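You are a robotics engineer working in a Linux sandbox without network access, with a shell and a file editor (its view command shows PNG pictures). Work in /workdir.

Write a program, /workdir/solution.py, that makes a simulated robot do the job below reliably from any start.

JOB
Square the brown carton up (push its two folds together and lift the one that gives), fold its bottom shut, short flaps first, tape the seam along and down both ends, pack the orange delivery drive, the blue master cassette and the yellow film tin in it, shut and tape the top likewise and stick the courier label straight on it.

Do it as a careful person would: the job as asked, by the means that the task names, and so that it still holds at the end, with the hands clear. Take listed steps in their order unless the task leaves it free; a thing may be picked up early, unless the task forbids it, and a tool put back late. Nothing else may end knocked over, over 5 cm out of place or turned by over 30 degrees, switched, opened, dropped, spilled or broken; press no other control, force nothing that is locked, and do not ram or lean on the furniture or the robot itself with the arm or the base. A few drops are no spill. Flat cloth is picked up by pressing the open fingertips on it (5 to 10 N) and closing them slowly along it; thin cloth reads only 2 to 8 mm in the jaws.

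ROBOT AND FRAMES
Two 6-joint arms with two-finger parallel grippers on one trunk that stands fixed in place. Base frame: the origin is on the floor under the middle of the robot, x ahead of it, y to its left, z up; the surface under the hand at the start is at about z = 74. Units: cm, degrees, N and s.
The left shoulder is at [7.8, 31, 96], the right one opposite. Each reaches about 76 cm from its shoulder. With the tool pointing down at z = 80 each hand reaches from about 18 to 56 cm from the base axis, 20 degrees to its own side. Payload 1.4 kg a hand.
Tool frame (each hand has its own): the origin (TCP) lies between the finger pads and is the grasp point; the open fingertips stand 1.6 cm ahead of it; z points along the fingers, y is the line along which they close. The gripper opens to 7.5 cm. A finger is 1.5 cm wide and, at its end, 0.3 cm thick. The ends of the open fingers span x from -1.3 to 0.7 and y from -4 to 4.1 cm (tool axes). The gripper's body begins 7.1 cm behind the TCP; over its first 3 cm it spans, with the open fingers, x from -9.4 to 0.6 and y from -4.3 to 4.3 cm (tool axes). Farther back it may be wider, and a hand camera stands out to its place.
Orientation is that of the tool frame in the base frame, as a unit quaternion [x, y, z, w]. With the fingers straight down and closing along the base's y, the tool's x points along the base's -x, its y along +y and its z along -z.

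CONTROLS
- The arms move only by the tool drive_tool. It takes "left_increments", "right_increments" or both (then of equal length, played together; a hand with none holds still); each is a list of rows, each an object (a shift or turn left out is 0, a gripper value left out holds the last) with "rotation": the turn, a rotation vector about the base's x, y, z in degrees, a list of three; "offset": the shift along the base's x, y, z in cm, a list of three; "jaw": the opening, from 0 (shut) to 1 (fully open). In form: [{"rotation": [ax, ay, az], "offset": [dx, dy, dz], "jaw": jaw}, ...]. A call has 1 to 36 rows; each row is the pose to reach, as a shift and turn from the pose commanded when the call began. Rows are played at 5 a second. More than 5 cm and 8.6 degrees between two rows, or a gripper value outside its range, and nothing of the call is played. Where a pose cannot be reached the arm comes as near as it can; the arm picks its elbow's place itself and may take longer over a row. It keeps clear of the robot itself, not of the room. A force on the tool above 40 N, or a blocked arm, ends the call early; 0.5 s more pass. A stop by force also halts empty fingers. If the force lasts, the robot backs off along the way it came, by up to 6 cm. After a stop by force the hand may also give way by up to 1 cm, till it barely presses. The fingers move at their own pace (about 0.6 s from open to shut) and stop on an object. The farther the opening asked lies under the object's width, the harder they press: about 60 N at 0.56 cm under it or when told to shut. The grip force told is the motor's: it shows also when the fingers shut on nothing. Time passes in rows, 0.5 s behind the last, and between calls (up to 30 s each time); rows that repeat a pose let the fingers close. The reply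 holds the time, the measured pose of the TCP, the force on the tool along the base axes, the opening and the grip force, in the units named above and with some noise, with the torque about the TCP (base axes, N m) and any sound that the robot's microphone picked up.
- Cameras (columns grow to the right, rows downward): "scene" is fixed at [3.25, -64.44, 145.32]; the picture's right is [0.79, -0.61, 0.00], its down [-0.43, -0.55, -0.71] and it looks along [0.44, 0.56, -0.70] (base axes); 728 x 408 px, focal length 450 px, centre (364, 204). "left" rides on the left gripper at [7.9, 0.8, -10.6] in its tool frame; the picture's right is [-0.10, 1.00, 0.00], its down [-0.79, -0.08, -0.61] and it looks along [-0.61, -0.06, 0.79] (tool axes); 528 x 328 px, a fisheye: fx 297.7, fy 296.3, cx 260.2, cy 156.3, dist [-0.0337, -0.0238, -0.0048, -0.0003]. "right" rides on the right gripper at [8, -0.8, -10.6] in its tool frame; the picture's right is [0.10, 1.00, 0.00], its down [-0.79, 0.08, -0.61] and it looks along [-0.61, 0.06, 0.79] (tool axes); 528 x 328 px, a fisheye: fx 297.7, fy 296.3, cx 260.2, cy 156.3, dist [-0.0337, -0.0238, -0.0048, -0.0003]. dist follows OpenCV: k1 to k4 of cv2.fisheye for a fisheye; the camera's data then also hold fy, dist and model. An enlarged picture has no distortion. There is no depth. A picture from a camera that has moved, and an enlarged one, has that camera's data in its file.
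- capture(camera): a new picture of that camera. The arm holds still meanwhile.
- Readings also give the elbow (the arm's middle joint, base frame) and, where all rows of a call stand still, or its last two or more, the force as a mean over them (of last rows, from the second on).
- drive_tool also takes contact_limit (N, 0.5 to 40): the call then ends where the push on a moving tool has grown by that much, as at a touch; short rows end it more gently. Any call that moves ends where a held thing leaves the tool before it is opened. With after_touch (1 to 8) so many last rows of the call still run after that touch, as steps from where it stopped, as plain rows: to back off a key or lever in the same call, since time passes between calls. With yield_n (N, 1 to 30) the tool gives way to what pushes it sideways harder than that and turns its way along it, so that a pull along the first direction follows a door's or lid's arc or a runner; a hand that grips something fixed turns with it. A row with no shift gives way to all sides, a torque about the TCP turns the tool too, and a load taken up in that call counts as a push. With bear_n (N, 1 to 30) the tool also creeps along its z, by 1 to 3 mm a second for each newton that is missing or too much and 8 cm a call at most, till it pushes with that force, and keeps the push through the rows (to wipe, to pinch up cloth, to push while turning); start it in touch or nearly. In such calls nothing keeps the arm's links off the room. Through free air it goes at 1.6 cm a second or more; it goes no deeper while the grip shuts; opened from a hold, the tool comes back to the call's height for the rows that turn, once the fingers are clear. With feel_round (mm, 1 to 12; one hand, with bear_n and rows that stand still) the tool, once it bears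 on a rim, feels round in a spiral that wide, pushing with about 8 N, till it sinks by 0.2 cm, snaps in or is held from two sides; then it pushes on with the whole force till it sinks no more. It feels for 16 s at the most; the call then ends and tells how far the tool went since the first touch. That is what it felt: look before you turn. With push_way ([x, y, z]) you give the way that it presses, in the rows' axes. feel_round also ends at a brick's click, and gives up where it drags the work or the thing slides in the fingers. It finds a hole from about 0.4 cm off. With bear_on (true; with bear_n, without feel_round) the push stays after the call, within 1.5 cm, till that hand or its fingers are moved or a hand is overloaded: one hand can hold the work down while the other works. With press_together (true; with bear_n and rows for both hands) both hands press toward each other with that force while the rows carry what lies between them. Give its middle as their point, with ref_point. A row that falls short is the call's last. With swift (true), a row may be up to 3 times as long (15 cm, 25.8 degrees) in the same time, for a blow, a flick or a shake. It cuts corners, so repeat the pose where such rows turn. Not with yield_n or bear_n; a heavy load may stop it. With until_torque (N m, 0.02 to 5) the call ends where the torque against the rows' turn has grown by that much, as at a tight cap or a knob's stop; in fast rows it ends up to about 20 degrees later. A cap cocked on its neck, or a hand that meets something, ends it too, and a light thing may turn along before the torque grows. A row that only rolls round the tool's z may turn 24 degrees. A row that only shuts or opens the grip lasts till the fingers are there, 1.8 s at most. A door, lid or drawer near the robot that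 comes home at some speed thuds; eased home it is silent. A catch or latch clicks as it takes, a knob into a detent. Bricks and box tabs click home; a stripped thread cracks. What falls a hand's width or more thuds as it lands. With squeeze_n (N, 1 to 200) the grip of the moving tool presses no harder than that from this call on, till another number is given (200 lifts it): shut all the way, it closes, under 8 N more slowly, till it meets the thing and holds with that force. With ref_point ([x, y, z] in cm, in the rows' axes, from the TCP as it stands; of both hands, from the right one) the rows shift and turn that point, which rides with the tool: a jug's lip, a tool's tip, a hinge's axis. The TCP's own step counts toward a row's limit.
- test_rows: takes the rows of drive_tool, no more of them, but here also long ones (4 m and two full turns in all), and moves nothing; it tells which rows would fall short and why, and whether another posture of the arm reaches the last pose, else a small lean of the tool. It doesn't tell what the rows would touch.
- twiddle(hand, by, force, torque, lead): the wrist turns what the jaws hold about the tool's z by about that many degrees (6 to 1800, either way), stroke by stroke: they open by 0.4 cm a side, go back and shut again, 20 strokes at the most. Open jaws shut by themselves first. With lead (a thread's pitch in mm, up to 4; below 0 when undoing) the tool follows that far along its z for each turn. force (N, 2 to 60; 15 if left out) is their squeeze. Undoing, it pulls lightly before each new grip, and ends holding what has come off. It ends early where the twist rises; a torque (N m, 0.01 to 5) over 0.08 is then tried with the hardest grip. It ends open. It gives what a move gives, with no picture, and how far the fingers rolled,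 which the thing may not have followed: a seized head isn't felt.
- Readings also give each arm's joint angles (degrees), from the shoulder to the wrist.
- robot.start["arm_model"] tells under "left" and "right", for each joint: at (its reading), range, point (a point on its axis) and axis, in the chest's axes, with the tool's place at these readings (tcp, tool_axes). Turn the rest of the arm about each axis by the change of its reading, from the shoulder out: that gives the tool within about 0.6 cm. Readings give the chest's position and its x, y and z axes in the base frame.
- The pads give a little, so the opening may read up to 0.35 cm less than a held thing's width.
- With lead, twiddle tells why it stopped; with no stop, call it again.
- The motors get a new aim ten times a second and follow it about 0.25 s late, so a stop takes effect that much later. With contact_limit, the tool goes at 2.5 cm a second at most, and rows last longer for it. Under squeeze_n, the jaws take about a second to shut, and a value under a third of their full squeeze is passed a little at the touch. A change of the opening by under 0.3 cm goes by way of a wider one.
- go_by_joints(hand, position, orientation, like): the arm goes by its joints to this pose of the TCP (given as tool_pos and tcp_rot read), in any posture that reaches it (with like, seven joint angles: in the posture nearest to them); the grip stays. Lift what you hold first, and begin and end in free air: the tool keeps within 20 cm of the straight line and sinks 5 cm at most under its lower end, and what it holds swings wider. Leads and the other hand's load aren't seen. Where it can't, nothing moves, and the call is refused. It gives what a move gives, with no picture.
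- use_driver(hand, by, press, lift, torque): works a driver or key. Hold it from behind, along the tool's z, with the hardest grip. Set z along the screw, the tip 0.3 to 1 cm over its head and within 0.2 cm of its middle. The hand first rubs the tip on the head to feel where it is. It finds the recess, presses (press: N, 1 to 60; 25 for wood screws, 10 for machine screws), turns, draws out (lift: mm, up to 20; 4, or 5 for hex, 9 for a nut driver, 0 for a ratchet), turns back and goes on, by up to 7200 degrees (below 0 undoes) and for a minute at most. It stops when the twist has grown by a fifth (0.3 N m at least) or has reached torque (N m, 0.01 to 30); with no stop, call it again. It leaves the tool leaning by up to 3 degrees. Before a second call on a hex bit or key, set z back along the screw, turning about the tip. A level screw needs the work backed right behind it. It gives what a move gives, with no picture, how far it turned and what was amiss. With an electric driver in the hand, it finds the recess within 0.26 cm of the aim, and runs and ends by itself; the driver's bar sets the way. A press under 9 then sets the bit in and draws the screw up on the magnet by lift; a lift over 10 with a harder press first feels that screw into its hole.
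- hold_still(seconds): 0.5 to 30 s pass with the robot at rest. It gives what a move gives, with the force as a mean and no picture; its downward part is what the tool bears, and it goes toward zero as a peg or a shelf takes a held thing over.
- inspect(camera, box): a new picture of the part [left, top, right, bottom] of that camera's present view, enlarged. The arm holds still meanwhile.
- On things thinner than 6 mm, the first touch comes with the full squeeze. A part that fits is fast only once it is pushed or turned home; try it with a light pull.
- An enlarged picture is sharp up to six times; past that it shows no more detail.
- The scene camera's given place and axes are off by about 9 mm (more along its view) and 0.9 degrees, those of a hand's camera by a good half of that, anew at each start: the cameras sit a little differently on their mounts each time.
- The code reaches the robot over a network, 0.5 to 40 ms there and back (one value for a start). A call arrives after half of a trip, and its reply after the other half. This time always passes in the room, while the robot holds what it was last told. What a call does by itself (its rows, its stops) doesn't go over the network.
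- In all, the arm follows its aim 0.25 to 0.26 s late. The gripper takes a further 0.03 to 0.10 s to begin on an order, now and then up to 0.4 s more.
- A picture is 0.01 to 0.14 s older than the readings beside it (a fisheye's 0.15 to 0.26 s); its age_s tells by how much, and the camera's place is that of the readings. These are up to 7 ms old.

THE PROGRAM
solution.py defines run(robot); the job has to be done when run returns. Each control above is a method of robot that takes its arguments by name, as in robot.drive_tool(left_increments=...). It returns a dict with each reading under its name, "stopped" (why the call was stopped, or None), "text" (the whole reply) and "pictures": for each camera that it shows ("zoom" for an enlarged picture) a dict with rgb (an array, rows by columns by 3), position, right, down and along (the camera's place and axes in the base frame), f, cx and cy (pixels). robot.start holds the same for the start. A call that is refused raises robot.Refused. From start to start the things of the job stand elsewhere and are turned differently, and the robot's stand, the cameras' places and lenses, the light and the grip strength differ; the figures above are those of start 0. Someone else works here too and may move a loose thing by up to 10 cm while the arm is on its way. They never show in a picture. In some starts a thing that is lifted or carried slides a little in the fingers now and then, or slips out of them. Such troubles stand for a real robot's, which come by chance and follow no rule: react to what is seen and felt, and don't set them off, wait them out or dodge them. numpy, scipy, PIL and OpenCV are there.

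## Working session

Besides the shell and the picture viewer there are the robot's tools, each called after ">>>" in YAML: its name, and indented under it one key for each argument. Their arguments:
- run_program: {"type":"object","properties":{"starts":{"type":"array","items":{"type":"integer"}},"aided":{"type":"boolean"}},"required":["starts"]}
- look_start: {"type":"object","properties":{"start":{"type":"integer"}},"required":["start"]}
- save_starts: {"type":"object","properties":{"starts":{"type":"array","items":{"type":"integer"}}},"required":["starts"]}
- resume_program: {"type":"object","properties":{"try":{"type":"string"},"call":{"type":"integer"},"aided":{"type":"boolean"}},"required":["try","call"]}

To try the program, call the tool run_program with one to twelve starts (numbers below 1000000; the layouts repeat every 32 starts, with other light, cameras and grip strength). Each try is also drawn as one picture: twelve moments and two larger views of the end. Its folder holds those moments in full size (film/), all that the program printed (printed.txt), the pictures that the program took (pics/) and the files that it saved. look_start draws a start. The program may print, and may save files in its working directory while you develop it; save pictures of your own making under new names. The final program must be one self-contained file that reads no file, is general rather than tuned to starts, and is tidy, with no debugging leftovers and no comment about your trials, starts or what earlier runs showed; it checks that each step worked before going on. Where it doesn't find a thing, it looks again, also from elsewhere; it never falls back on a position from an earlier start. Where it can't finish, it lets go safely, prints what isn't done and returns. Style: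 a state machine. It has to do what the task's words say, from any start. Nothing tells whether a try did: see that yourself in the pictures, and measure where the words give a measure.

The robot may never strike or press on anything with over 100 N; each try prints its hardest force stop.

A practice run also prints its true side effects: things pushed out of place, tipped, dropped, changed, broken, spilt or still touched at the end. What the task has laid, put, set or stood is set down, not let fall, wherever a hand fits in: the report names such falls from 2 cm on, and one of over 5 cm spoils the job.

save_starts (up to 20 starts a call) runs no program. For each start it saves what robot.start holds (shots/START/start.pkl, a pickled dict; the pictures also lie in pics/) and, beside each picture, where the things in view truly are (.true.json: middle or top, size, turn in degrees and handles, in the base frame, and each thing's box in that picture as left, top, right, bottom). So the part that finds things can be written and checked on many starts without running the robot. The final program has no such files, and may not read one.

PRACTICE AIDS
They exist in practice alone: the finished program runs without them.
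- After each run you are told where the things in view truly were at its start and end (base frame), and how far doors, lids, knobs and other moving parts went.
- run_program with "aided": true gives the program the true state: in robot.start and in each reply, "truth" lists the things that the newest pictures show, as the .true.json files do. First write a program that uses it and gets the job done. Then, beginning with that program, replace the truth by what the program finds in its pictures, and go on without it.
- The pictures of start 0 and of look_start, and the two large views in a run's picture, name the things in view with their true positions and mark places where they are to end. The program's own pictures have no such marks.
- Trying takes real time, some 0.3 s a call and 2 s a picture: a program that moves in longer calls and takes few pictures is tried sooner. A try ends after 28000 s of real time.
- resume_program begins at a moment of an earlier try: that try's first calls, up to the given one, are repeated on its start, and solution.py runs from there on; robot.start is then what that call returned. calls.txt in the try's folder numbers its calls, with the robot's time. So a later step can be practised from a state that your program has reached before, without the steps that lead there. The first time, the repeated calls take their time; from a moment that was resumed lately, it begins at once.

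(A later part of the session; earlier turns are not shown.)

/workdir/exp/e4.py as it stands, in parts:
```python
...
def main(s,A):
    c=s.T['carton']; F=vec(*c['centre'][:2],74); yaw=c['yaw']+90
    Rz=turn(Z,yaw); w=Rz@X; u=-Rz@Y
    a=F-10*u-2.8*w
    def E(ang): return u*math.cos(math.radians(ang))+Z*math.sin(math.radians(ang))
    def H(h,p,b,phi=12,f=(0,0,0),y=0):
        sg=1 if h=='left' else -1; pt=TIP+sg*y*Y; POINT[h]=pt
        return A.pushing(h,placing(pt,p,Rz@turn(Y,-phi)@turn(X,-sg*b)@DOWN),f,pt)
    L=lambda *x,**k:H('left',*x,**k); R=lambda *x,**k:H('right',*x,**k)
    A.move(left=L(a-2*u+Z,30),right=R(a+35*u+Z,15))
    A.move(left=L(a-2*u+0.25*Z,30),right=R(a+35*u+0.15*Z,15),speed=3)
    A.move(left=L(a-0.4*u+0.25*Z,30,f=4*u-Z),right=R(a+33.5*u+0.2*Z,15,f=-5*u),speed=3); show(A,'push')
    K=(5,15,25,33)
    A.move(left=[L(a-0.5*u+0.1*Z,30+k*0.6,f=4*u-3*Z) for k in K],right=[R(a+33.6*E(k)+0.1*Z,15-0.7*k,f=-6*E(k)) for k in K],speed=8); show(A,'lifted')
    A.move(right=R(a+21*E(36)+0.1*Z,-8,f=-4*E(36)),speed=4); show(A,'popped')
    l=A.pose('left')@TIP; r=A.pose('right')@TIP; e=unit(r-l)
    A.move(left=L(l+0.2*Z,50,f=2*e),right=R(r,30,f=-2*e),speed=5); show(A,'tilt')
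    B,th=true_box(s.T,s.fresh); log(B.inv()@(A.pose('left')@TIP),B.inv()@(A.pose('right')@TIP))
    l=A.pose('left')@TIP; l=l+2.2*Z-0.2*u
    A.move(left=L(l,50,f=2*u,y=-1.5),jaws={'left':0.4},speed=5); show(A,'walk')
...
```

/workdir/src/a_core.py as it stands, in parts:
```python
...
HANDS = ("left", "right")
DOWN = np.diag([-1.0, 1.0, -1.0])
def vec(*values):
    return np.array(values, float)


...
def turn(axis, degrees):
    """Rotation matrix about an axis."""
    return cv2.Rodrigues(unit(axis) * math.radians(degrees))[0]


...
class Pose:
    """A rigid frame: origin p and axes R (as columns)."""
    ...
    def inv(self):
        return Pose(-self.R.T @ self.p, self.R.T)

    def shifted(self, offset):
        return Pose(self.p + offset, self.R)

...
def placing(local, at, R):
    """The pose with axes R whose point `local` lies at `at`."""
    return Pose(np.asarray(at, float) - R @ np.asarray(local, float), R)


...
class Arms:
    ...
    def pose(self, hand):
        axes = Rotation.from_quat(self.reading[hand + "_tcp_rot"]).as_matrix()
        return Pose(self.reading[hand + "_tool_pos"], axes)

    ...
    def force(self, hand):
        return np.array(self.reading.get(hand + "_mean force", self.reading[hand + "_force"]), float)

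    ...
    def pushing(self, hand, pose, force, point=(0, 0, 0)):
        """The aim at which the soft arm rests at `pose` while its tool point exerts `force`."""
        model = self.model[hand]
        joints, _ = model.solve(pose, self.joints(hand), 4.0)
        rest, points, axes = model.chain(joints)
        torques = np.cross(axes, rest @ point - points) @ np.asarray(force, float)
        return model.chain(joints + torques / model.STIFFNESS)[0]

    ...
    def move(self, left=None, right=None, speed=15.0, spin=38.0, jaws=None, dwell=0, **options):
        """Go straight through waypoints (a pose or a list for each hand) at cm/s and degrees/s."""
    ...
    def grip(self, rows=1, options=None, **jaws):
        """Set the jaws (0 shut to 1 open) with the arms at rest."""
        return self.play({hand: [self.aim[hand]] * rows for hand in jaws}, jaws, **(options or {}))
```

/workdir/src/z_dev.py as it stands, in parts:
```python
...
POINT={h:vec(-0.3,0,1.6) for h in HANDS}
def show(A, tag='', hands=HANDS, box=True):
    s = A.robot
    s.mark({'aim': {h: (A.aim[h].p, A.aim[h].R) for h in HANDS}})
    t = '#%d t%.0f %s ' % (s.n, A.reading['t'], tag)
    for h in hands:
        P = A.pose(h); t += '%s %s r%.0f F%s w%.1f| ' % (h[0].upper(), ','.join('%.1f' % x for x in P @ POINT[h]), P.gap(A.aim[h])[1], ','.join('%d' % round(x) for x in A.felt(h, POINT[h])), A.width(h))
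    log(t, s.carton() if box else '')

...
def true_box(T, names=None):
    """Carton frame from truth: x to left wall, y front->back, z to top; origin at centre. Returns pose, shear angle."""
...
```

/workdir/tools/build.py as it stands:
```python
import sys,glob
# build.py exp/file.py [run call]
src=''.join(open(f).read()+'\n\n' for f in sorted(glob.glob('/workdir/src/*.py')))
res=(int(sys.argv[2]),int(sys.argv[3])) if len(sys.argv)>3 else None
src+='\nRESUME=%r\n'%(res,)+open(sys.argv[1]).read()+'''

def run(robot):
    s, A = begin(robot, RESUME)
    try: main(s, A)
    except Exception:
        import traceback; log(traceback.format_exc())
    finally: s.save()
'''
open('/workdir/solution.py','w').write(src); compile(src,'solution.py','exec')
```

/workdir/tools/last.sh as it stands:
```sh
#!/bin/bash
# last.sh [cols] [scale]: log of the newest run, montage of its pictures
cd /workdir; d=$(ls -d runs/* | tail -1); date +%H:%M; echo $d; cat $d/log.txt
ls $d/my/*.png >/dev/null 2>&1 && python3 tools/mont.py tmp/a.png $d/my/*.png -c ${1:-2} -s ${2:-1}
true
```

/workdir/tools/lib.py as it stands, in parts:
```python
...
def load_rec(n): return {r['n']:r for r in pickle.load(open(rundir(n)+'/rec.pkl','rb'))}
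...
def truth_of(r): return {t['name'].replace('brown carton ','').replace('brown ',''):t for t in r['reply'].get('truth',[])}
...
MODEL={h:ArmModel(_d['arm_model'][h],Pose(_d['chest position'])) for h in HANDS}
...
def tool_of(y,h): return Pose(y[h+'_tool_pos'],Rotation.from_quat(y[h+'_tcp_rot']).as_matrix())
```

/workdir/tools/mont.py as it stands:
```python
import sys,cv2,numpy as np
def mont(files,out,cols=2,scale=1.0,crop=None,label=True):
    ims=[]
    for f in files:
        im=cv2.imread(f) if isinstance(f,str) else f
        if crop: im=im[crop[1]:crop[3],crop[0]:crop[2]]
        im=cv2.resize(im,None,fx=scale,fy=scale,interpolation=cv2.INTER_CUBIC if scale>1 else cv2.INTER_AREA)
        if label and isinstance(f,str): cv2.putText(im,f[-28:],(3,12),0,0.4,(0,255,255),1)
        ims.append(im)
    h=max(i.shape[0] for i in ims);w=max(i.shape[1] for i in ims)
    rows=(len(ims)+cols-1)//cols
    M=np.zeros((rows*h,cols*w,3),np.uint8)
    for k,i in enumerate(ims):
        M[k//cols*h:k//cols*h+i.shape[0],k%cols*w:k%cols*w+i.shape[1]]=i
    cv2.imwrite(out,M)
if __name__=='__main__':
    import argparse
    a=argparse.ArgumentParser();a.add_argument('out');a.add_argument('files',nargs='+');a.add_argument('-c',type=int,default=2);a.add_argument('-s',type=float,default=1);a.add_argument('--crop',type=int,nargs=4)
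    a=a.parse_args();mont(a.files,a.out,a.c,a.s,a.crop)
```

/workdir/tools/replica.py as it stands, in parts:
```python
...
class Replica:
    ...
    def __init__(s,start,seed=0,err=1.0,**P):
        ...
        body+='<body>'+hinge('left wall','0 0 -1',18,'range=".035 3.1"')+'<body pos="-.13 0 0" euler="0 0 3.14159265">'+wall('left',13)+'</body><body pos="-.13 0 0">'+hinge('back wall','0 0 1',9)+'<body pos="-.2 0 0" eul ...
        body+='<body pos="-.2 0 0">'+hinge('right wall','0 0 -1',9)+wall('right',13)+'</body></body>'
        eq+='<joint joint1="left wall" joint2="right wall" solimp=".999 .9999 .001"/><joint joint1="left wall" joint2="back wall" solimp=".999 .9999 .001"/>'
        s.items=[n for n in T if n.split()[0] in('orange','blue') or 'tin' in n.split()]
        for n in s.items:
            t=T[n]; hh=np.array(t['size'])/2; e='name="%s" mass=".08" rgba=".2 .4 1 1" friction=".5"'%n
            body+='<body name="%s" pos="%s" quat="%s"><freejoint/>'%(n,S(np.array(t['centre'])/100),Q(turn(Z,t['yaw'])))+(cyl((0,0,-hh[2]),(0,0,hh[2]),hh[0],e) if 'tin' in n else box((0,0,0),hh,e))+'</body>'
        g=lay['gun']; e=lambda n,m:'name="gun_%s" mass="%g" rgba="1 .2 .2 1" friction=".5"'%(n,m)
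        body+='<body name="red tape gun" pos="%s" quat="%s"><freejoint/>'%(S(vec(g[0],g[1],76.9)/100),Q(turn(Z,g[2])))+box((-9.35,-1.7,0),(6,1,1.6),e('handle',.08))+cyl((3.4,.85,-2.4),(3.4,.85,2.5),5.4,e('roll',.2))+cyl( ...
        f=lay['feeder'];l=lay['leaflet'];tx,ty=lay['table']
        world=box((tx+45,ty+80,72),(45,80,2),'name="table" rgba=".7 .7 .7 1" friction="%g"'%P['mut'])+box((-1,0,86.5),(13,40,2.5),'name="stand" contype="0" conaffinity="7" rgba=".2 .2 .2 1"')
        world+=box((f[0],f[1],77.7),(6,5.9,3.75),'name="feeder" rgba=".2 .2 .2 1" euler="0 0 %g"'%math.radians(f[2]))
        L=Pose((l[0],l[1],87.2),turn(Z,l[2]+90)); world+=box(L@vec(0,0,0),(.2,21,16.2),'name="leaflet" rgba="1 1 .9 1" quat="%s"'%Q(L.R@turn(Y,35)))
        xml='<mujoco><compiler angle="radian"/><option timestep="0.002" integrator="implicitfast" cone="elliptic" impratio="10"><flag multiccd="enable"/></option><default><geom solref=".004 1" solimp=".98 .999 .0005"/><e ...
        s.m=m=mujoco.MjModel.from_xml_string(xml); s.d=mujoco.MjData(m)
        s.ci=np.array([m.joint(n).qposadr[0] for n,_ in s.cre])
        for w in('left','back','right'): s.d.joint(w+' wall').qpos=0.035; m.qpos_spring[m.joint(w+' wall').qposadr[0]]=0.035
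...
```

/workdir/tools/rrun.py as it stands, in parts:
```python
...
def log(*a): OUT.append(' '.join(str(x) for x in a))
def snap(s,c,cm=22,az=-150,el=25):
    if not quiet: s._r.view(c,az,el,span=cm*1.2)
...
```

```bash
cd /workdir && python3 tools/mont.py tmp/a.png runs/004_start7/my/00[357]_right.png runs/004_start7/my/002_right.png -c 2 -s 1 && python3 tools/mont.py tmp/b.png runs/004_start7/my/01[0246]_scene.png runs/007_start7/my/017_scene.png runs/010_start7/my/020_scene.png -c 2 -s 0.8
```

```text
(no output)
```

View /workdir/tmp/a.png

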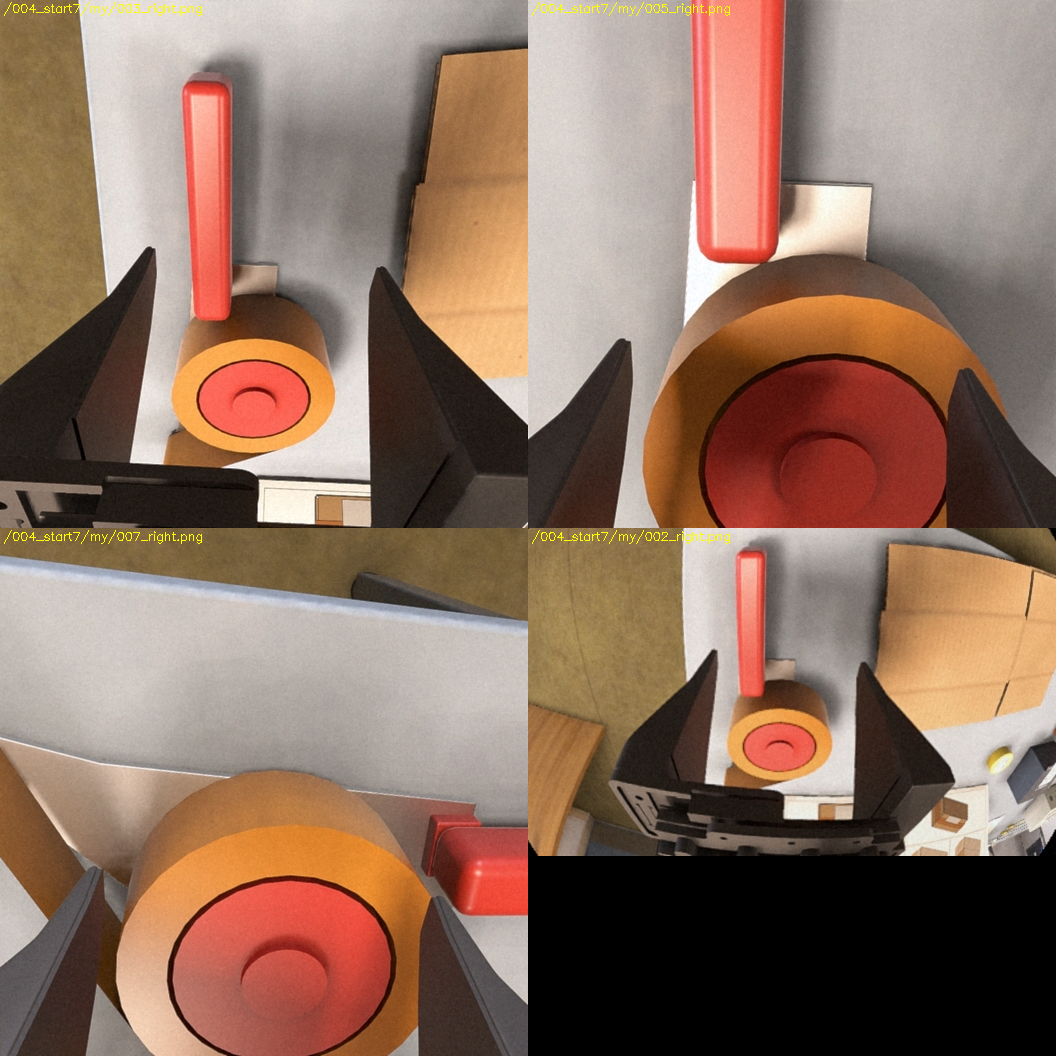

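View /workdir/tmp/b.png

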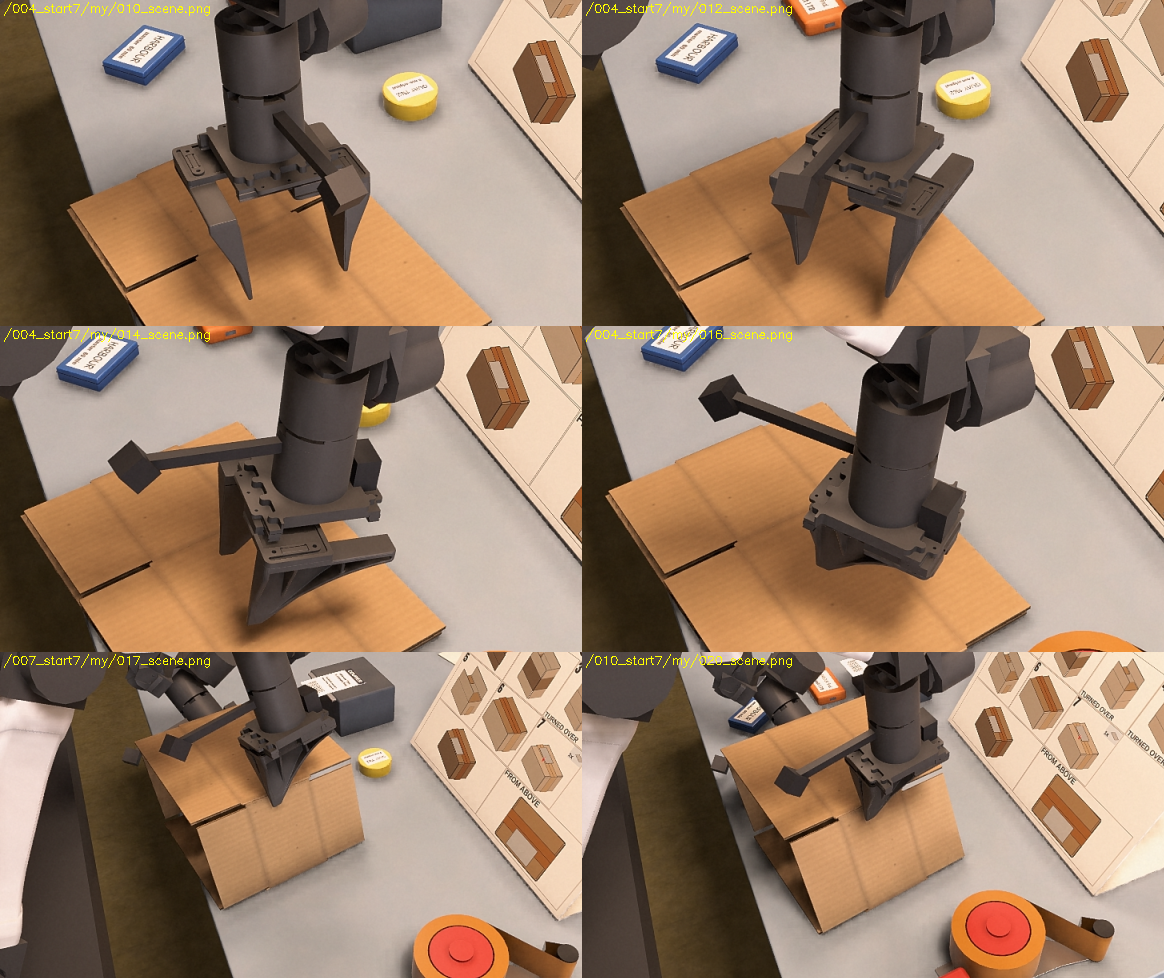

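```bash
cd /workdir && python3 - <<'E'
import json,math
L=json.load(open('tools/layouts.json'))
D={0:(21,-54,61,-41,45,-41),1:(22,-54,61,-41,49,-39),2:(21,-66,62,-46,46,-57),3:(27,-59,67,-45,51,-44),4:(34,-48,75,-37,59,-38),5:(28,-50,68,-40,52,-36),6:(28,-43,67,-29,54,-29),7:(26,-46,67,-32,51,-34),8:(38,-55,78,-43,62,-42),9:(30,-52,69,-40,52,-39),10:(27,-55,65,-47,49,-44),11:(29,-54,69,-41,54,-41)}
G={5:(48.1,-37,1),6:(50.1,-31.9,6),7:(48.7,-35.6,4),10:(45.9,-45,0)}
for k,(tx,ty,lx,ly,rx,ry) in D.items():
    L[str(k)].update(table=[tx,ty],leaflet=[lx+9.7,ly+21,-90],gun=list(G.get(k,(rx-3.4,ry-.85,3))))
json.dump(L,open('tools/layouts.json','w'))
E
time python3 tools/rrun.py exp/e4.py 7; python3 -c "
exec(open('tools/lib.py').read())
for h in HANDS: print(MODEL[h].low,MODEL[h].high)
M=MODEL['right'];print(M.points,M.axes,M.tool.p,M.at)"
```

```text
== 7 mu 1.15 tor 0.004 fr 1.15 crease 1.02 mass 0.07 mut 0.475
  #2 stopped: force stop left
  #3 stopped: force stop left
#3 t7 push L 32.9,10.7,75.7 r0 F0,0,0 w7.5| R 40.0,-27.6,75.1 r0 F0,0,0 w7.5|  box 39.8,-9.2,74.5 y11 r0 p90 th2
  #4 stopped: force stop left
#4 t8 lifted L 33.0,10.6,75.8 r0 F0,0,0 w7.5| R 39.4,-24.3,77.0 r0 F0,0,0 w7.5|  box 39.8,-9.2,74.5 y11 r0 p90 th2
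#5 t13 popped L 33.0,10.6,75.8 r0 F0,0,0 w7.5| R 36.9,-8.5,86.1 r0 F0,0,0 w7.5|  box 39.8,-9.2,74.5 y11 r0 p90 th2
#6 t15 tilt L 32.6,11.6,77.2 r6 F-8,25,17 w7.5| R 36.6,-8.1,86.2 r0 F0,-1,0 w7.5|  box 39.8,-9.2,74.5 y11 r0 p90 th2
[21.78  2.63 -3.02] [ 1.68 11.61 -2.85]
#7 t16 walk L 32.8,11.3,79.7 r0 F1,-3,-2 w3.0| R 36.6,-8.1,86.1 r0 F0,0,0 w7.5|  box 39.8,-9.2,74.5 y11 r0 p90 th2
#8 t17 walked L 32.8,11.4,79.7 r0 F0,0,0 w-0.1| R 36.6,-8.1,86.1 r0 F0,0,0 w7.5|  box 39.8,-9.2,74.5 y11 r0 p90 th2
[21.49  5.18 -2.94] [ 1.68 11.53 -2.93]
#9 t18 ready L 33.3,11.2,80.7 r1 F0,-1,-1 w-0.1| R 36.2,-8.2,86.0 r1 F0,1,-1 w7.5|  box 39.8,-9.2,74.5 y11 r0 p90 th2
    [21.29  6.1  -2.49] [ 1.66 11.48 -3.35]
#10 t20 ang25 L 34.4,10.2,83.9 r0 F0,0,0 w-0.1| R 39.8,-8.8,88.9 r0 F0,0,0 w7.5|  box 39.8,-9.2,74.5 y11 r0 p90 th2
    [20.02  9.32 -1.6 ] [ 0.39 14.36  0.1 ]
#11 t21 ang50 L 35.8,9.1,87.9 r0 F0,-1,-1 w-0.1| R 43.2,-9.4,91.3 r0 F0,0,0 w7.5|  box 39.8,-9.2,74.5 y11 r0 p90 th2
    [18.66 13.38 -0.4 ] [-0.86 16.74  3.31]
#12 t22 ang70 L 37.1,8.1,90.2 r1 F0,0,0 w-0.1| R 45.7,-10.0,91.6 r0 F0,0,0 w7.5|  box 39.8,-9.2,74.5 y11 r0 p90 th2
    [17.41 15.63  0.72] [-1.89 17.08  5.64]
#13 t23 ang90 L 38.7,7.4,90.8 r1 F0,0,-1 w-0.1| R 48.0,-10.5,90.6 r0 F0,1,-1 w7.5|  box 39.8,-9.2,74.5 y11 r0 p90 th2
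    [16.43 16.3   2.16] [-2.9  16.08  7.8 ]
#14 t24 down L 38.9,7.3,89.2 r0 F0,1,0 w-0.1| R 48.0,-10.7,88.8 r0 F0,0,0 w7.5|  box 39.8,-9.2,74.5 y11 r0 p90 th2
    [16.37 14.62  2.33] [-3.02 14.25  7.79]
#15 t25 phi L 39.1,7.5,89.1 r1 F0,0,0 w-0.1| R 47.9,-10.6,88.5 r0 F0,0,0 w7.5|  box 39.8,-9.2,74.5 y11 r0 p90 th2
    [16.48 14.53  2.49] [-2.97 13.99  7.69]
#18 t27 open L 39.0,7.4,88.8 r0 F0,-1,-1 w4.5| R 48.0,-10.9,88.5 r0 F0,0,0 w4.5|  box 39.8,-9.2,74.5 y11 r0 p90 th2
    [16.46 14.28  2.46] [-3.28 13.94  7.73]
#19 t29 fold L 38.9,7.5,88.8 r0 F0,0,1 w4.5| R 48.3,-11.1,88.1 r0 F0,0,-1 w4.5|  box 39.8,-9.2,74.5 y11 r0 p90 th2
    [16.54 14.25  2.31] [-3.54 13.51  8.02]
[-148.  -88.    2.  -88.    2. -118.] [173. 118. 175.  88. 178. 118.]
[-148.  -88.    2.  -88.    2. -118.] [173. 118. 175.  88. 178. 118.]
[[  5.99 -30.01  91.9 ]
 [  7.91 -29.44  95.99]
 [ 17.9  -26.45 120.24]
 [ 42.06 -19.24 119.52]
 [ 45.88 -18.11 112.14]
 [ 42.1  -19.2  108.6 ]] [[ 0.    0.    1.  ]
 [-0.29  0.96  0.  ]
 [-0.29  0.96  0.  ]
 [-0.29  0.96  0.  ]
 [-0.96 -0.29 -0.  ]
 [ 0.    0.01 -1.  ]] [ 37.73 -19.09  95.49] [16.62 23.27 82.12 74.35 89.55 16.54]
real	0m6.506s
user	0m4.392s
sys	0m0.219s
```

```bash
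cd /workdir && python3 - <<'E'
s=open('exp/e4.py').read()
s=s.replace("A.move(left=L(a-2*u+Z,30),right=R(a+35*u+Z,15))","A.move(left=L(a-1.2*u+Z,30),right=R(a+35*u+Z,15),jaws={'left':0,'right':0})")
s=s.replace("A.move(left=L(a-2*u+0.25*Z,30),right=R(a+35*u+0.15*Z,15),speed=3)","A.move(left=L(a-1.2*u+0.2*Z,30,f=-3*Z),right=R(a+35*u+0.15*Z,15),speed=3); a=a-0.8*u")
s=s.replace("A.move(left=L(a-0.4*u+0.25*Z,30,f=4*u-Z),right=R(a+33.5*u+0.2*Z,15,f=-5*u),speed=3)","A.move(left=[L(a-0.4*u+0.2*Z,30,f=-3*Z),L(a-0.4*u+0.2*Z,30,f=4*u-3*Z)],right=[R(a+33.5*u+0.2*Z,15,f=-1*u),R(a+33.5*u+0.2*Z,15,f=-5*u)],speed=3)")
open('exp/e4.py','w').write(s)
E
time python3 tools/rrun.py exp/e4.py 7; python3 tools/build.py exp/e4.py
```

```text
== 7 mu 1.15 tor 0.004 fr 1.15 crease 1.02 mass 0.07 mut 0.475
#3 t8 push L 33.2,8.1,74.2 r3 F-2,7,8 w-0.1| R 39.8,-24.7,74.3 r3 F1,-3,0 w-0.1|  box 39.6,-7.7,74.5 y10 r0 p90 th2
#4 t11 lifted L 33.2,8.2,74.3 r2 F-3,11,8 w-0.1| R 38.8,-19.8,91.9 r4 F1,-3,1 w-0.1|  box 39.1,-5.2,83.2 y10 r-32 p91 th2
#5 t14 popped L 33.2,8.2,74.3 r2 F-3,10,8 w-0.1| R 36.4,-8.8,86.4 r2 F0,-2,2 w-0.1|  box 37.9,0.3,80.8 y8 r1 p90 th108
#6 t16 tilt L 33.2,8.2,74.3 r3 F0,1,-2 w-0.1| R 36.4,-8.9,86.3 r2 F0,-2,1 w-0.1|  box 37.9,0.3,80.9 y7 r1 p90 th107
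[ 8.35 -6.8  -3.62] [-8.8   5.53 -2.69]
#7 t16 walk L 33.3,8.0,76.6 r1 F1,-2,-2 w3.0| R 36.3,-8.9,86.3 r1 F0,-2,1 w-0.1|  box 37.9,0.1,82.0 y6 r8 p91 th115
  #8 HIT left wall|left_body 1.0, left bottom flap|left_body 0.6
#8 t18 walked L 32.9,8.7,76.2 r2 F0,1,-1 w-0.1| R 36.3,-8.9,86.3 r1 F0,-2,1 w-0.1|  box 37.7,0.4,81.8 y7 r6 p91 th110
[ 8.07 -6.65 -3.65] [-8.55  5.36 -2.69]
#9 t19 ready L 33.1,9.8,76.9 r2 F-1,1,0 w-0.1| R 36.3,-10.1,86.1 r1 F0,0,-1 w-0.1|  box 37.9,0.2,82.0 y6 r6 p91 th100
    [ 9.45 -6.15 -3.66] [-9.61  5.09 -2.8 ]
#10 t20 ang25 L 33.3,8.7,81.6 r2 F0,1,0 w-0.1| R 40.7,-10.6,90.5 r1 F1,-1,0 w-0.1|  box 40.1,-0.5,84.9 y7 r2 p113 th97 top 0/0/1/0
    [ 9.87 -5.55 -3.7 ] [-9.9   5.11 -2.98]
#11 t22 ang50 L 34.1,7.5,86.1 r2 F0,0,-1 w-0.1| R 44.8,-11.2,92.3 r1 F1,-1,0 w-0.1|  box 42.1,-1.1,87.1 y11 r5 p128 th97 top 0/0/1/0
    [ 9.9  -5.24 -3.65] [-9.92  5.15 -3.21]
#12 t23 ang70 L 35.1,6.4,89.0 r2 F0,1,-1 w-0.1| R 47.7,-11.6,92.3 r1 F1,0,0 w-0.1|  box 43.5,-1.8,88.0 y13 r7 p141 th98 top 0/0/5/0
    [ 9.89 -5.08 -3.83] [-9.91  5.01 -3.21]
#13 t24 ang90 L 36.6,5.7,90.5 r1 F0,1,-1 w-0.1| R 50.2,-12.2,90.8 r1 F1,0,0 w-0.1|  box 45.4,-2.3,88.0 y16 r7 p153 th93 top 0/0/7/0
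    [10.32 -5.01 -3.92] [-10.44   3.58  -2.78]
#14 t25 down L 36.4,5.8,88.7 r2 F-1,3,1 w-0.1| R 50.2,-12.4,89.0 r1 F1,-1,1 w-0.1|  box 45.5,-2.7,86.4 y19 r0 p164 th85 top 0/0/11/0
    [11.01 -4.92 -3.81] [-10.76   1.91  -2.16]
#15 t26 phi L 36.9,5.9,88.6 r2 F-1,2,1 w-0.1| R 50.2,-12.5,88.6 r2 F1,-1,0 w-0.1|  box 45.8,-2.7,86.3 y20 r0 p167 th84 top 0/0/10/0
    [11.07 -4.81 -3.47] [-10.7    1.34  -2.09]
#18 t28 open L 34.7,6.9,87.0 r7 F-3,3,-1 w4.5| R 52.3,-14.7,88.1 r7 F3,-4,0 w4.5|  box 44.5,-2.9,87.6 y31 r-4 p173 th99 bot 12/0/0/0 top 0/0/3/0
    [13.48 -3.24 -0.8 ] [-14.09   0.5    0.62]
#19 t29 fold L 34.1,7.9,87.7 r8 F-4,3,2 w4.5| R 53.0,-15.1,88.5 r7 F4,-3,-1 w4.5|  box 44.9,-2.5,86.5 y35 r-3 p172 th95 bot 24/6/0/0 top 0/0/10/0
    [14.65 -2.67 -2.39] [-15.05  -0.4   -1.26]
real	0m9.605s
user	0m5.306s
sys	0m0.172s
```

>>> run_program:
  starts: [7]
  aided: true

```text
start 7: the program ran to its end; ended at 32 s after 22 calls; force stops 0; side effects: none; picture: runs/012_start7/film.png
truly, at the start (base frame, cm): brown carton middle [38.5, -2.8, 74.2], turned -79.0 degrees; orange delivery drive middle [51.6, 28.0, 75.0], turned -88.0 degrees; brown carton inside top [34.4, -3.6, 80.8], turned -79.0 degrees; blue master cassette middle [37.4, 24.3, 74.8], turned -139.0 degrees; yellow film tin middle [60.0, 6.1, 75.0], turned -176.0 degrees; courier label middle [59.3, 22.2, 81.5], turned -86.0 degrees; brown carton front bottom flap middle [30.5, -4.3, 74.2], turned to 0.0 degrees (shut 90.0, open 0.0); brown carton back bottom flap middle [32.9, -17.1, 75.0], turned to 0.0 degrees (shut 90.0, open 0.0); brown carton left bottom flap middle [30.2, -0.8, 74.8], turned to 0.0 degrees (shut 90.0, open 0.0); brown carton back wall middle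 [40.9, -15.5, 75.0], turned to 178.0 degrees (shut 90.0, open 0.0); brown carton left wall middle [37.8, 0.7, 74.8], turned to 2.0 degrees (shut 90.0, open 0.0); brown carton right bottom flap middle [34.0, -20.4, 74.4], turned to -0.0 degrees (shut 90.0, open 0.0); brown carton right wall middle [41.6, -19.0, 74.4], turned to 2.0 degrees (shut 90.0, open 0.0); brown carton front top flap middle [46.5, -1.2, 74.2], turned to 0.0 degrees (shut 90.0, open 0.0); brown carton left top flap middle [45.4, 2.1, 74.8], turned to 0.0 degrees (shut 90.0, open 0.0); brown carton back top flap middle [48.9, -14.0, 75.0], turned to 0.0 degrees (shut 90.0, open 0.0)
truly, at the end (base frame, cm): brown carton middle [38.3, -2.0, 74.2], turned -80.0 degrees; orange delivery drive middle [51.6, 28.0, 75.0], turned -88.0 degrees; brown carton inside top [34.1, -2.7, 80.9], turned -80.0 degrees; blue master cassette middle [40.2, 31.2, 74.8], turned -140.0 degrees; yellow film tin middle [60.0, 6.1, 75.0], turned -176.0 degrees; courier label middle [59.3, 22.2, 81.5], turned -86.0 degrees; brown carton back top flap middle [48.4, -13.4, 75.0], turned to 0.3 degrees (shut 90.0, open 0.0); brown carton right top flap middle [48.6, -16.9, 74.4], turned to 0.1 degrees (shut 90.0, open 0.0); brown carton left wall middle [37.7, 1.5, 74.8], turned to 2.0 degrees (shut 90.0, open 0.0); brown carton back wall middle [40.4, -14.8, 75.0], turned to 178.0 degrees (shut 90.0, open 0.0); brown carton left top flap middle [45.3, 2.8, 74.8], turned to 0.1 degrees (shut 90.0, open 0.0); brown carton right wall middle [41.0, -18.3, 74.4], turned to 2.0 degrees (shut 90.0, open 0.0); brown carton left bottom flap middle [30.0, 0.2, 74.8], turned to 0.1 degrees (shut 90.0, open 0.0); brown carton front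 top flap middle [46.3, -0.6, 74.2], turned to 0.0 degrees (shut 90.0, open 0.0); brown carton front bottom flap middle [30.2, -3.3, 74.2], turned to -0.0 degrees (shut 90.0, open 0.0); brown carton back bottom flap middle [32.4, -16.1, 75.0], turned to 0.2 degrees (shut 90.0, open 0.0)
truly, parts that move: brown carton front bottom flap turns from 90 (shut) to 0 (open) degrees: 0 at the start, -0.1 to 0 on the way, -0 at the end; brown carton back bottom flap turns from 90 (shut) to 0 (open) degrees: 0 at the start, 0 to 0.2 on the way, 0.2 at the end; brown carton left bottom flap turns from 90 (shut) to 0 (open) degrees: 0 at the start, 0 to 0.1 on the way, 0.1 at the end; brown carton back wall turns from 90 (shut) to 0 (open) degrees: 178 at the start, 178 to 178 on the way, 178 at the end; brown carton left wall turns from 90 (shut) to 0 (open) degrees: 2 at the start, 2 to 2 on the way, 2 at the end; brown carton right bottom flap turns from 90 (shut) to 0 (open) degrees: -0 at the start, -0 to 0.2 on the way, 0.2 at the end; brown carton right wall turns from 90 (shut) to 0 (open) degrees: 2 at the start, 2 to 2 on the way, 2 at the end; brown carton front top flap turns from 90 (shut) to 0 (open) degrees: 0 at the start, 0 to 0 on the way, 0 at the end
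```

```bash
cd /workdir && tools/last.sh 2 0.7
```

```text
03:49
runs/012_start7
#3 t8 push L 33.6,7.6,74.5 r2 F-2,6,6 w0.0| R 39.5,-24.1,74.5 r2 F0,-2,1 w0.0|  box 39.4,-7.6,74.6 y10 r0 p90 th2
#4 t11 lifted L 33.6,7.6,74.5 r1 F-1,5,5 w0.0| R 38.3,-18.1,91.7 r1 F0,0,0 w0.0|  box 39.3,-8.0,74.6 y9 r0 p90 th2
#5 t14 popped L 33.6,7.5,74.5 r1 F-1,4,4 w0.0| R 36.5,-7.8,86.0 r1 F0,0,0 w0.0|  box 39.3,-8.0,74.6 y9 r0 p90 th2
#6 t16 tilt L 33.9,6.9,75.3 r1 F0,-1,-1 w0.0| R 36.2,-7.4,85.8 r0 F0,0,-1 w0.0|  box 39.3,-8.4,74.6 y10 r0 p90 th2
[15.97  0.66 -2.79] [ 1.51 11.24 -2.92]
#7 t17 walk L 34.0,6.5,78.1 r0 F0,-1,0 w3.0| R 36.2,-7.4,85.8 r0 F0,0,-1 w0.0|  box 39.3,-8.4,74.6 y10 r0 p90 th2
#8 t18 walked L 34.1,6.3,78.0 r0 F1,-2,-1 w0.0| R 36.2,-7.4,85.8 r0 F0,0,-1 w0.0|  box 39.3,-8.4,74.6 y10 r0 p90 th2
[15.4   3.36 -2.74] [ 1.52 11.23 -2.93]
#9 t20 ready L 33.9,8.8,79.1 r1 F2,-3,-3 w0.0| R 36.6,-10.4,85.9 r1 F0,0,-1 w0.0|  box 39.3,-8.4,74.6 y10 r0 p90 th2
    [17.84  4.43 -2.46] [-1.5  11.26 -3.05]
#10 t21 ang25 L 34.6,7.7,83.4 r0 F0,0,0 w0.0| R 40.5,-11.0,89.4 r0 F0,0,0 w0.0|  box 39.3,-8.4,74.6 y10 r0 p90 th2
    [16.71  8.74 -2.02] [-2.72 14.84  0.72]
#11 t22 ang50 L 35.8,6.5,87.6 r0 F1,-3,-2 w0.0| R 44.1,-11.5,91.8 r1 F0,0,0 w0.0|  box 39.3,-8.4,74.6 y10 r0 p90 th2
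    [15.31 13.01 -0.97] [-3.79 17.16  4.22]
#12 t24 ang70 L 37.2,5.9,89.9 r1 F1,0,0 w0.0| R 46.8,-11.9,92.1 r0 F0,0,0 w0.0|  box 39.3,-8.4,74.6 y10 r0 p90 th2
    [14.45 15.24  0.25] [-4.73 17.55  6.8 ]
#13 t25 ang90 L 38.7,5.1,91.0 r1 F0,0,0 w0.0| R 51.3,-12.2,90.7 r6 F4,2,-1 w0.0|  box 39.3,-8.4,74.6 y10 r0 p90 th2
    [13.47 16.37  1.65] [-5.74 16.15 11.14]
#15 t26 down L 38.7,5.2,89.2 r0 F0,1,1 w0.0| R 50.5,-12.2,88.6 r4 F3,2,-1 w0.0|  box 39.3,-8.4,74.6 y10 r0 p90 th2
    [13.5  14.58  1.66] [-5.62 14.02 10.39]
#16 t28 phi L 38.8,5.1,89.1 r0 F0,-1,0 w0.0| R 49.2,-12.6,88.7 r0 F0,0,0 w0.0|  box 39.3,-8.4,74.6 y10 r0 p90 th2
    [13.37 14.46  1.68] [-5.77 14.08  9.06]
#19 t30 open L 38.8,4.9,88.9 r0 F1,-1,-2 w4.5| R 48.9,-12.7,88.3 r0 F0,1,-1 w4.5|  box 39.3,-8.4,74.6 y10 r0 p90 th2
    [13.24 14.24  1.64] [-5.85 13.67  8.73]
#21 t32 fold L 38.5,5.0,88.6 r0 F1,-1,-1 w4.5| R 49.2,-13.3,87.8 r1 F0,0,-2 w4.5|  box 39.3,-8.4,74.6 y10 r0 p90 th2
    [13.4  13.99  1.4 ] [-6.41 13.24  8.9 ]
```

```bash
cd /workdir && cat > tmp/an.py <<'E'
exec(open('/workdir/tools/lib.py').read())
TIP=vec(-.3,0,1.6)
for run,rng in ((5,range(2,9)),(6,range(3,10)),(7,range(7,17)),(12,range(1,6))):
    rec=load_rec(run); print('run',run)
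    for n in rng:
        if n not in rec or 'left_tool_pos' not in rec[n]['reply']: continue
        y=rec[n]['reply']; T=truth_of(rec[n])
        try: B,th=true_box(T)
        except Exception as e: continue
        d=vec(-math.cos(math.radians(th)),math.sin(math.radians(th)),0)
        Aq=10*X-6.5*d; C=-Aq
        l=B.inv()@(tool_of(y,'left')@TIP)-Aq; r=B.inv()@(tool_of(y,'right')@TIP)-C
        print(n,'th%.0f'%th,'l-A',l,'r-C',r,'z %.2f %.2f'%((tool_of(y,'left')@TIP)[2],(tool_of(y,'right')@TIP)[2]),'F',np.round(y['left_force']),np.round(y['right_force']))
E
python3 tmp/an.py
```

```text
run 5
2 th2 l-A [1.6  0.81 0.04] r-C [-1.96  0.52  0.22] z 75.22 75.31 F [0. 0. 2.] [ 1. -1.  1.]
3 th2 l-A [1.78 0.04 0.07] r-C [-2.02 -0.16  0.21] z 74.45 74.63 F [1. 1. 0.] [-0. -1.  0.]
4 th2 l-A [ 1.75 -0.07  0.12] r-C [-2.   -0.57  0.15] z 74.33 74.22 F [ 2. -0.  3.] [-4.  0.  4.]
5 th2 l-A [ 1.72 -0.17  0.09] r-C [-2.1  -0.63  0.15] z 74.23 74.16 F [-1.  1.  7.] [-1.  1.  7.]
6 th2 l-A [ 1.49 -0.16 -0.08] r-C [-1.5  -0.57  0.22] z 74.25 74.22 F [-3.  5.  8.] [ 2. -1.  3.]
7 th2 l-A [ 1.47 -0.17 -0.07] r-C [-0.93 -0.52  0.28] z 74.24 74.27 F [-3.  6. 10.] [ 1. -2.  2.]
8 th2 l-A [ 1.22 -0.15 -0.  ] r-C [ 0.01  0.06 -0.16] z 74.27 74.85 F [-1.  3. 11.] [-1.  0. -1.]
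run 6
3 th2 l-A [ 1.92  0.34 -0.05] r-C [-2.04  0.42  0.17] z 74.75 75.21 F [ 1. -1.  1.] [ 0. -0. -0.]
4 th2 l-A [ 1.92 -0.03 -0.  ] r-C [-2.08 -0.52  0.04] z 74.38 74.27 F [-1.  2.  2.] [-2. -0.  0.]
5 th2 l-A [-0.2   0.2   0.04] r-C [-0.49 -0.58 -0.01] z 74.61 74.21 F [-1.  2.  1.] [ 1. -1.  1.]
6 th2 l-A [-0.54  0.25  0.05] r-C [ 0.14 -0.51 -0.14] z 74.66 74.29 F [0. 2. 0.] [ 0. -1.  1.]
7 th2 l-A [-0.71  0.33  0.06] r-C [ 0.33 -0.52 -0.25] z 74.74 74.28 F [2. 6. 3.] [ 0. -6.  1.]
8 th2 l-A [-0.67  0.28  0.09] r-C [ 0.28 -0.44 -0.13] z 74.70 75.21 F [-1.  6.  2.] [ 4. -6. -2.]
9 th2 l-A [-0.6   0.22  0.03] r-C [ 0.26 -0.37 -0.19] z 74.65 77.06 F [-1.  2.  3.] [ 1. -4. -1.]
run 7
7 th2 l-A [-0.55  0.11 -0.05] r-C [ 0.29 -0.36 -0.18] z 74.58 76.80 F [-2.  3.  5.] [-1. -5. -1.]
8 th2 l-A [-0.45  0.08 -0.11] r-C [ 0.34 -0.3  -0.1 ] z 74.53 82.38 F [0. 2. 2.] [-3. -4. -1.]
9 th2 l-A [-0.38 -0.07 -0.15] r-C [ 0.39 -0.05 -0.02] z 74.43 87.61 F [-0.  3.  4.] [ 0. -3.  1.]
10 th2 l-A [-0.28 -0.13 -0.11] r-C [ 0.46  0.07 -0.04] z 74.37 91.85 F [0. 3. 4.] [-1. -4.  0.]
11 th2 l-A [-0.28 -0.17 -0.19] r-C [0.7  0.12 0.  ] z 74.35 91.20 F [0. 5. 6.] [ 2. -6.  5.]
12 th2 l-A [-0.29 -0.15 -0.15] r-C [1.01 0.19 0.02] z 74.36 90.81 F [-2.  5.  3.] [  3. -11.   7.]
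13 th2 l-A [-0.31 -0.21 -0.03] r-C [1.17 0.23 0.  ] z 74.34 90.49 F [-2. 10.  7.] [  0. -15.   7.]
14 th14 l-A [-0.33 -0.17  0.14] r-C [ 1.2   0.14 -0.02] z 74.34 90.21 F [-1. 11.  8.] [  4. -13.   8.]
15 th98 l-A [-0.27 -0.22  0.1 ] r-C [ 0.63 -0.21 -0.18] z 74.35 87.05 F [0. 9. 6.] [-2. -3.  3.]
16 th105 l-A [-0.27 -0.27  0.12] r-C [ 0.39 -0.95 -0.24] z 74.35 86.03 F [-1.  8.  6.] [-2. -3.  2.]
run 12
1 th2 l-A [ 1.33  0.75 -2.82] r-C [-1.95  0.36 -2.94] z 75.15 75.16 F [-2.  1.  0.] [1. 0. 1.]
2 th2 l-A [ 1.51 -0.02 -2.97] r-C [-2.   -0.36 -2.64] z 74.39 74.43 F [-1.  3. 10.] [-0. -1.  0.]
3 th2 l-A [-0.61  0.13 -3.27] r-C [ 0.12 -0.31 -2.7 ] z 74.54 74.48 F [-2.  5.  3.] [ 0. -2. -1.]
4 th2 l-A [-0.25  0.09 -3.16] r-C [ 6.71 16.85 -2.51] z 74.49 91.66 F [-0.  4.  4.] [-3. -1. -1.]
5 th2 l-A [-0.32  0.06 -3.17] r-C [17.1  11.22 -2.66] z 74.46 86.05 F [0. 2. 4.] [2. 2. 1.]
```

```bash
cd /workdir
cat > exp/e5.py <<'E'
TIP=vec(-0.3,0,1.6)
def main(s,A):
    G=Pose((48.7,-35.6,76.9),turn(Z,4))
    hold=Pose((-6,-1.7,0.0),turn(Y,-42)@DOWN); ROLLER=vec(14.1,-5,0); pt=hold.inv()@ROLLER
    def rep(t):
        show(A,t,['right'],0); g=s.T.get('red tape gun'); E=A.pose('right')@hold.inv()
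        log('    F',np.round(A.force('right'),1),A.reading['right_wrist_torque'],'exp',E.p,{k:(np.round(v,2).tolist() if not isinstance(v,str) else v) for k,v in g.items() if k in('centre','yaw','tilt','handles')} if 'red tape gun' in s.fresh else None)
    A.move(right=(G@hold).shifted(8*Z),jaws={'right':0.6}); A.move(right=G@hold,speed=6); rep('at'); log(s.T.get('red tape gun'),list(s.T))
    A.grip(right=0); rep('shut'); s.capture(camera='right') if not REPLICA else 0
    A.move(right=(G@hold).shifted(10*Z),speed=6); rep('up'); snap(s,G.p+8*Z)
    POINT['right']=pt
    def P(p,a,f=(0,0,0)): return A.pushing('right',placing(ROLLER,p,turn(Y,-a)@np.array([-Z,X,-Y]).T)@hold,f,pt)
    A.move(right=[P((52,-22,86),50),P((47,-15,80),15)],left=placing(TIP,(38,2,77),turn(X,-25)@DOWN),jaws={'left':0}); rep('over')
    A.move(left=A.pushing('left',placing(TIP,(38,2,74.8),turn(X,-25)@DOWN),-12*Z,TIP),speed=4); snap(s,vec(47,-15,88))
    for z in (77.5,76.3,75.5):
        A.move(right=P((47,-15,z),15),speed=3); rep('z%.1f'%z)
    snap(s,vec(45,-15,78),10)
    for x in (44,40,36,32):
        A.move(right=P((x,-15,75.5),15),speed=5); rep('x%.1f'%x)
    snap(s,vec(42,-15,78),12)
    for z in (78,82):
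        A.move(right=P((32,-15,z),15),speed=3); rep('z%.1f'%z)
    snap(s,vec(42,-15,78),12); log([ (k,v) for k,v in s.T.items() if 'tape' in k])
    s.capture(camera='right') if not REPLICA else 0
E
sed -i "s/src+='\\\\nRESUME=%r\\\\n'/src+='\\\\nREPLICA=False\\\\nRESUME=%r\\\\n'/" tools/build.py; grep -n RESUME= tools/build.py; python3 tools/rrun.py exp/e5.py 7 | cut -c1-200 | grep -v "^{" | head -30; python3 tools/build.py exp/e5.py
```

```text
5:src+='\nREPLICA=False\nRESUME=%r\n'%(res,)+open(sys.argv[1]).read()+'''
== 7 mu 1.15 tor 0.004 fr 1.15 crease 1.02 mass 0.07 mut 0.475
#2 t5 at R 44.3,-37.6,76.1 r0 F-1,0,1 w4.5|  
    F [0.7 0.1 1.8] [-0.010530653879181817, 0.43284610283914465, 0.01924917807281987] exp [ 48.86 -35.59  77.11] {'centre': [48.7, -35.6, 76.9], 'yaw': 4.0, 'tilt': 0.0, 'handles': [[39.49, -37.95, 76
       [ 0.07,  1.  ,  0.  ],
       [ 0.  , -0.  ,  1.  ]]), 'handles': [array([ 39.49, -37.95,  76.9 ])]} ['front top flap', 'front bottom flap', 'left wall', 'left top flap', 'left bottom flap', 'back wall', 'back top flap', 'b
#3 t6 shut R 44.3,-37.6,76.1 r0 F-1,0,1 w2.0|  
    F [0.3 0.2 1.6] [-0.019493625435568904, 0.30270644041942957, 0.004100166672886862] exp [ 48.83 -35.59  77.09] {'centre': [48.7, -35.61, 76.9], 'yaw': 3.97, 'tilt': 0.0, 'handles': [[39.49, -37.95,
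#4 t8 up R 41.9,-37.3,83.7 r6 F0,0,-5 w2.0|  
    F [ 0.1  0.2 -5.3] [-0.09289925278059738, 0.05317981958296157, -0.024423427633560296] exp [ 46.55 -35.3   84.27] {'centre': [46.4, -35.32, 84.08], 'yaw': 3.56, 'tilt': 5.96, 'handles': [[37.22, -3
#5 t13 over R 45.5,-16.5,78.1 r4 F0,0,-4 w2.0|  
    F [-3.4  0.  -4.7] [0.22735603257646667, -0.5058520053325458, -0.7458889326981654] exp [ 47.45 -15.83  92.89] {'centre': [47.43, -15.61, 93.01], 'yaw': -11.72, 'tilt': 87.62, 'handles': [[43.82, -
  #7 HIT back top flap|gun_roller 0.7
#7 t17 z77.5 R 45.6,-16.5,75.9 r4 F0,-1,-2 w2.0|  
    F [ 0.5 -0.5 -2. ] [-0.2035605587522358, 0.26001219916849305, 0.17172289115688705] exp [ 47.55 -15.78  90.76] {'centre': [47.52, -15.55, 90.88], 'yaw': -11.81, 'tilt': 87.58, 'handles': [[43.9, -1
  #8 HIT back top flap|gun_roller 2.8
#8 t18 z76.3 R 46.4,-15.7,75.9 r2 F-1,-1,0 w2.0|  
    F [ 0.2 -0.5  0.5] [-0.2842515362655891, 0.22218052949215764, 0.12214243872789751] exp [ 47.9  -15.36  90.74] {'centre': [47.86, -15.13, 90.86], 'yaw': -3.68, 'tilt': 89.22, 'handles': [[44.0, -14
  #9 HIT back top flap|gun_roller 5.3
#9 t19 z75.5 R 46.8,-15.1,75.8 r0 F-1,-1,2 w2.0|  
    F [ 0.2 -0.6  2.4] [-0.4002041667193099, 0.26690242322540836, 0.17087747543008208] exp [ 48.11 -15.1   90.73] {'centre': [48.08, -14.88, 90.86], 'yaw': 0.57, 'tilt': 90.2, 'handles': [[44.07, -14.
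  #10 HIT back top flap|gun_roller 2.3, back wall|gun_roller 4.8
#10 t20 x44.0 R 44.9,-15.1,75.8 r1 F0,0,0 w2.0|  
    F [ 3.9 -0.9  1.3] [-0.20793163327922104, 0.5139842804242973, 0.8852575968421424] exp [ 45.74 -15.03  90.76] {'centre': [45.7, -14.81, 90.89], 'yaw': 1.0, 'tilt': 90.21, 'handles': [[41.43, -14.86
  #11 HIT back wall|gun_roller 4.8
#11 t21 x40.0 R 41.0,-15.0,75.8 r2 F0,0,0 w2.0|  
    F [ 3.7 -0.7  1.1] [-0.19181799109591957, 0.4520359949608031, 0.8275718331069439] exp [ 41.78 -15.    90.76] {'centre': [41.75, -14.79, 90.89], 'yaw': 0.81, 'tilt': 90.12, 'handles': [[37.44, -14.
  #12 HIT back wall|gun_roller 2.8
#12 t22 x36.0 R 37.0,-15.0,75.8 r2 F0,0,0 w2.0|  
    F [ 3.5 -0.4  1.1] [-0.18611666201415153, 0.3891115291847042, 0.7347128868058631] exp [ 37.79 -14.97  90.76] {'centre': [37.75, -14.76, 90.89], 'yaw': 0.8, 'tilt': 90.11, 'handles': [[33.45, -14.8
  #13 HIT back wall|gun_roller 2.0, back bottom flap|gun_roller 3.4
```

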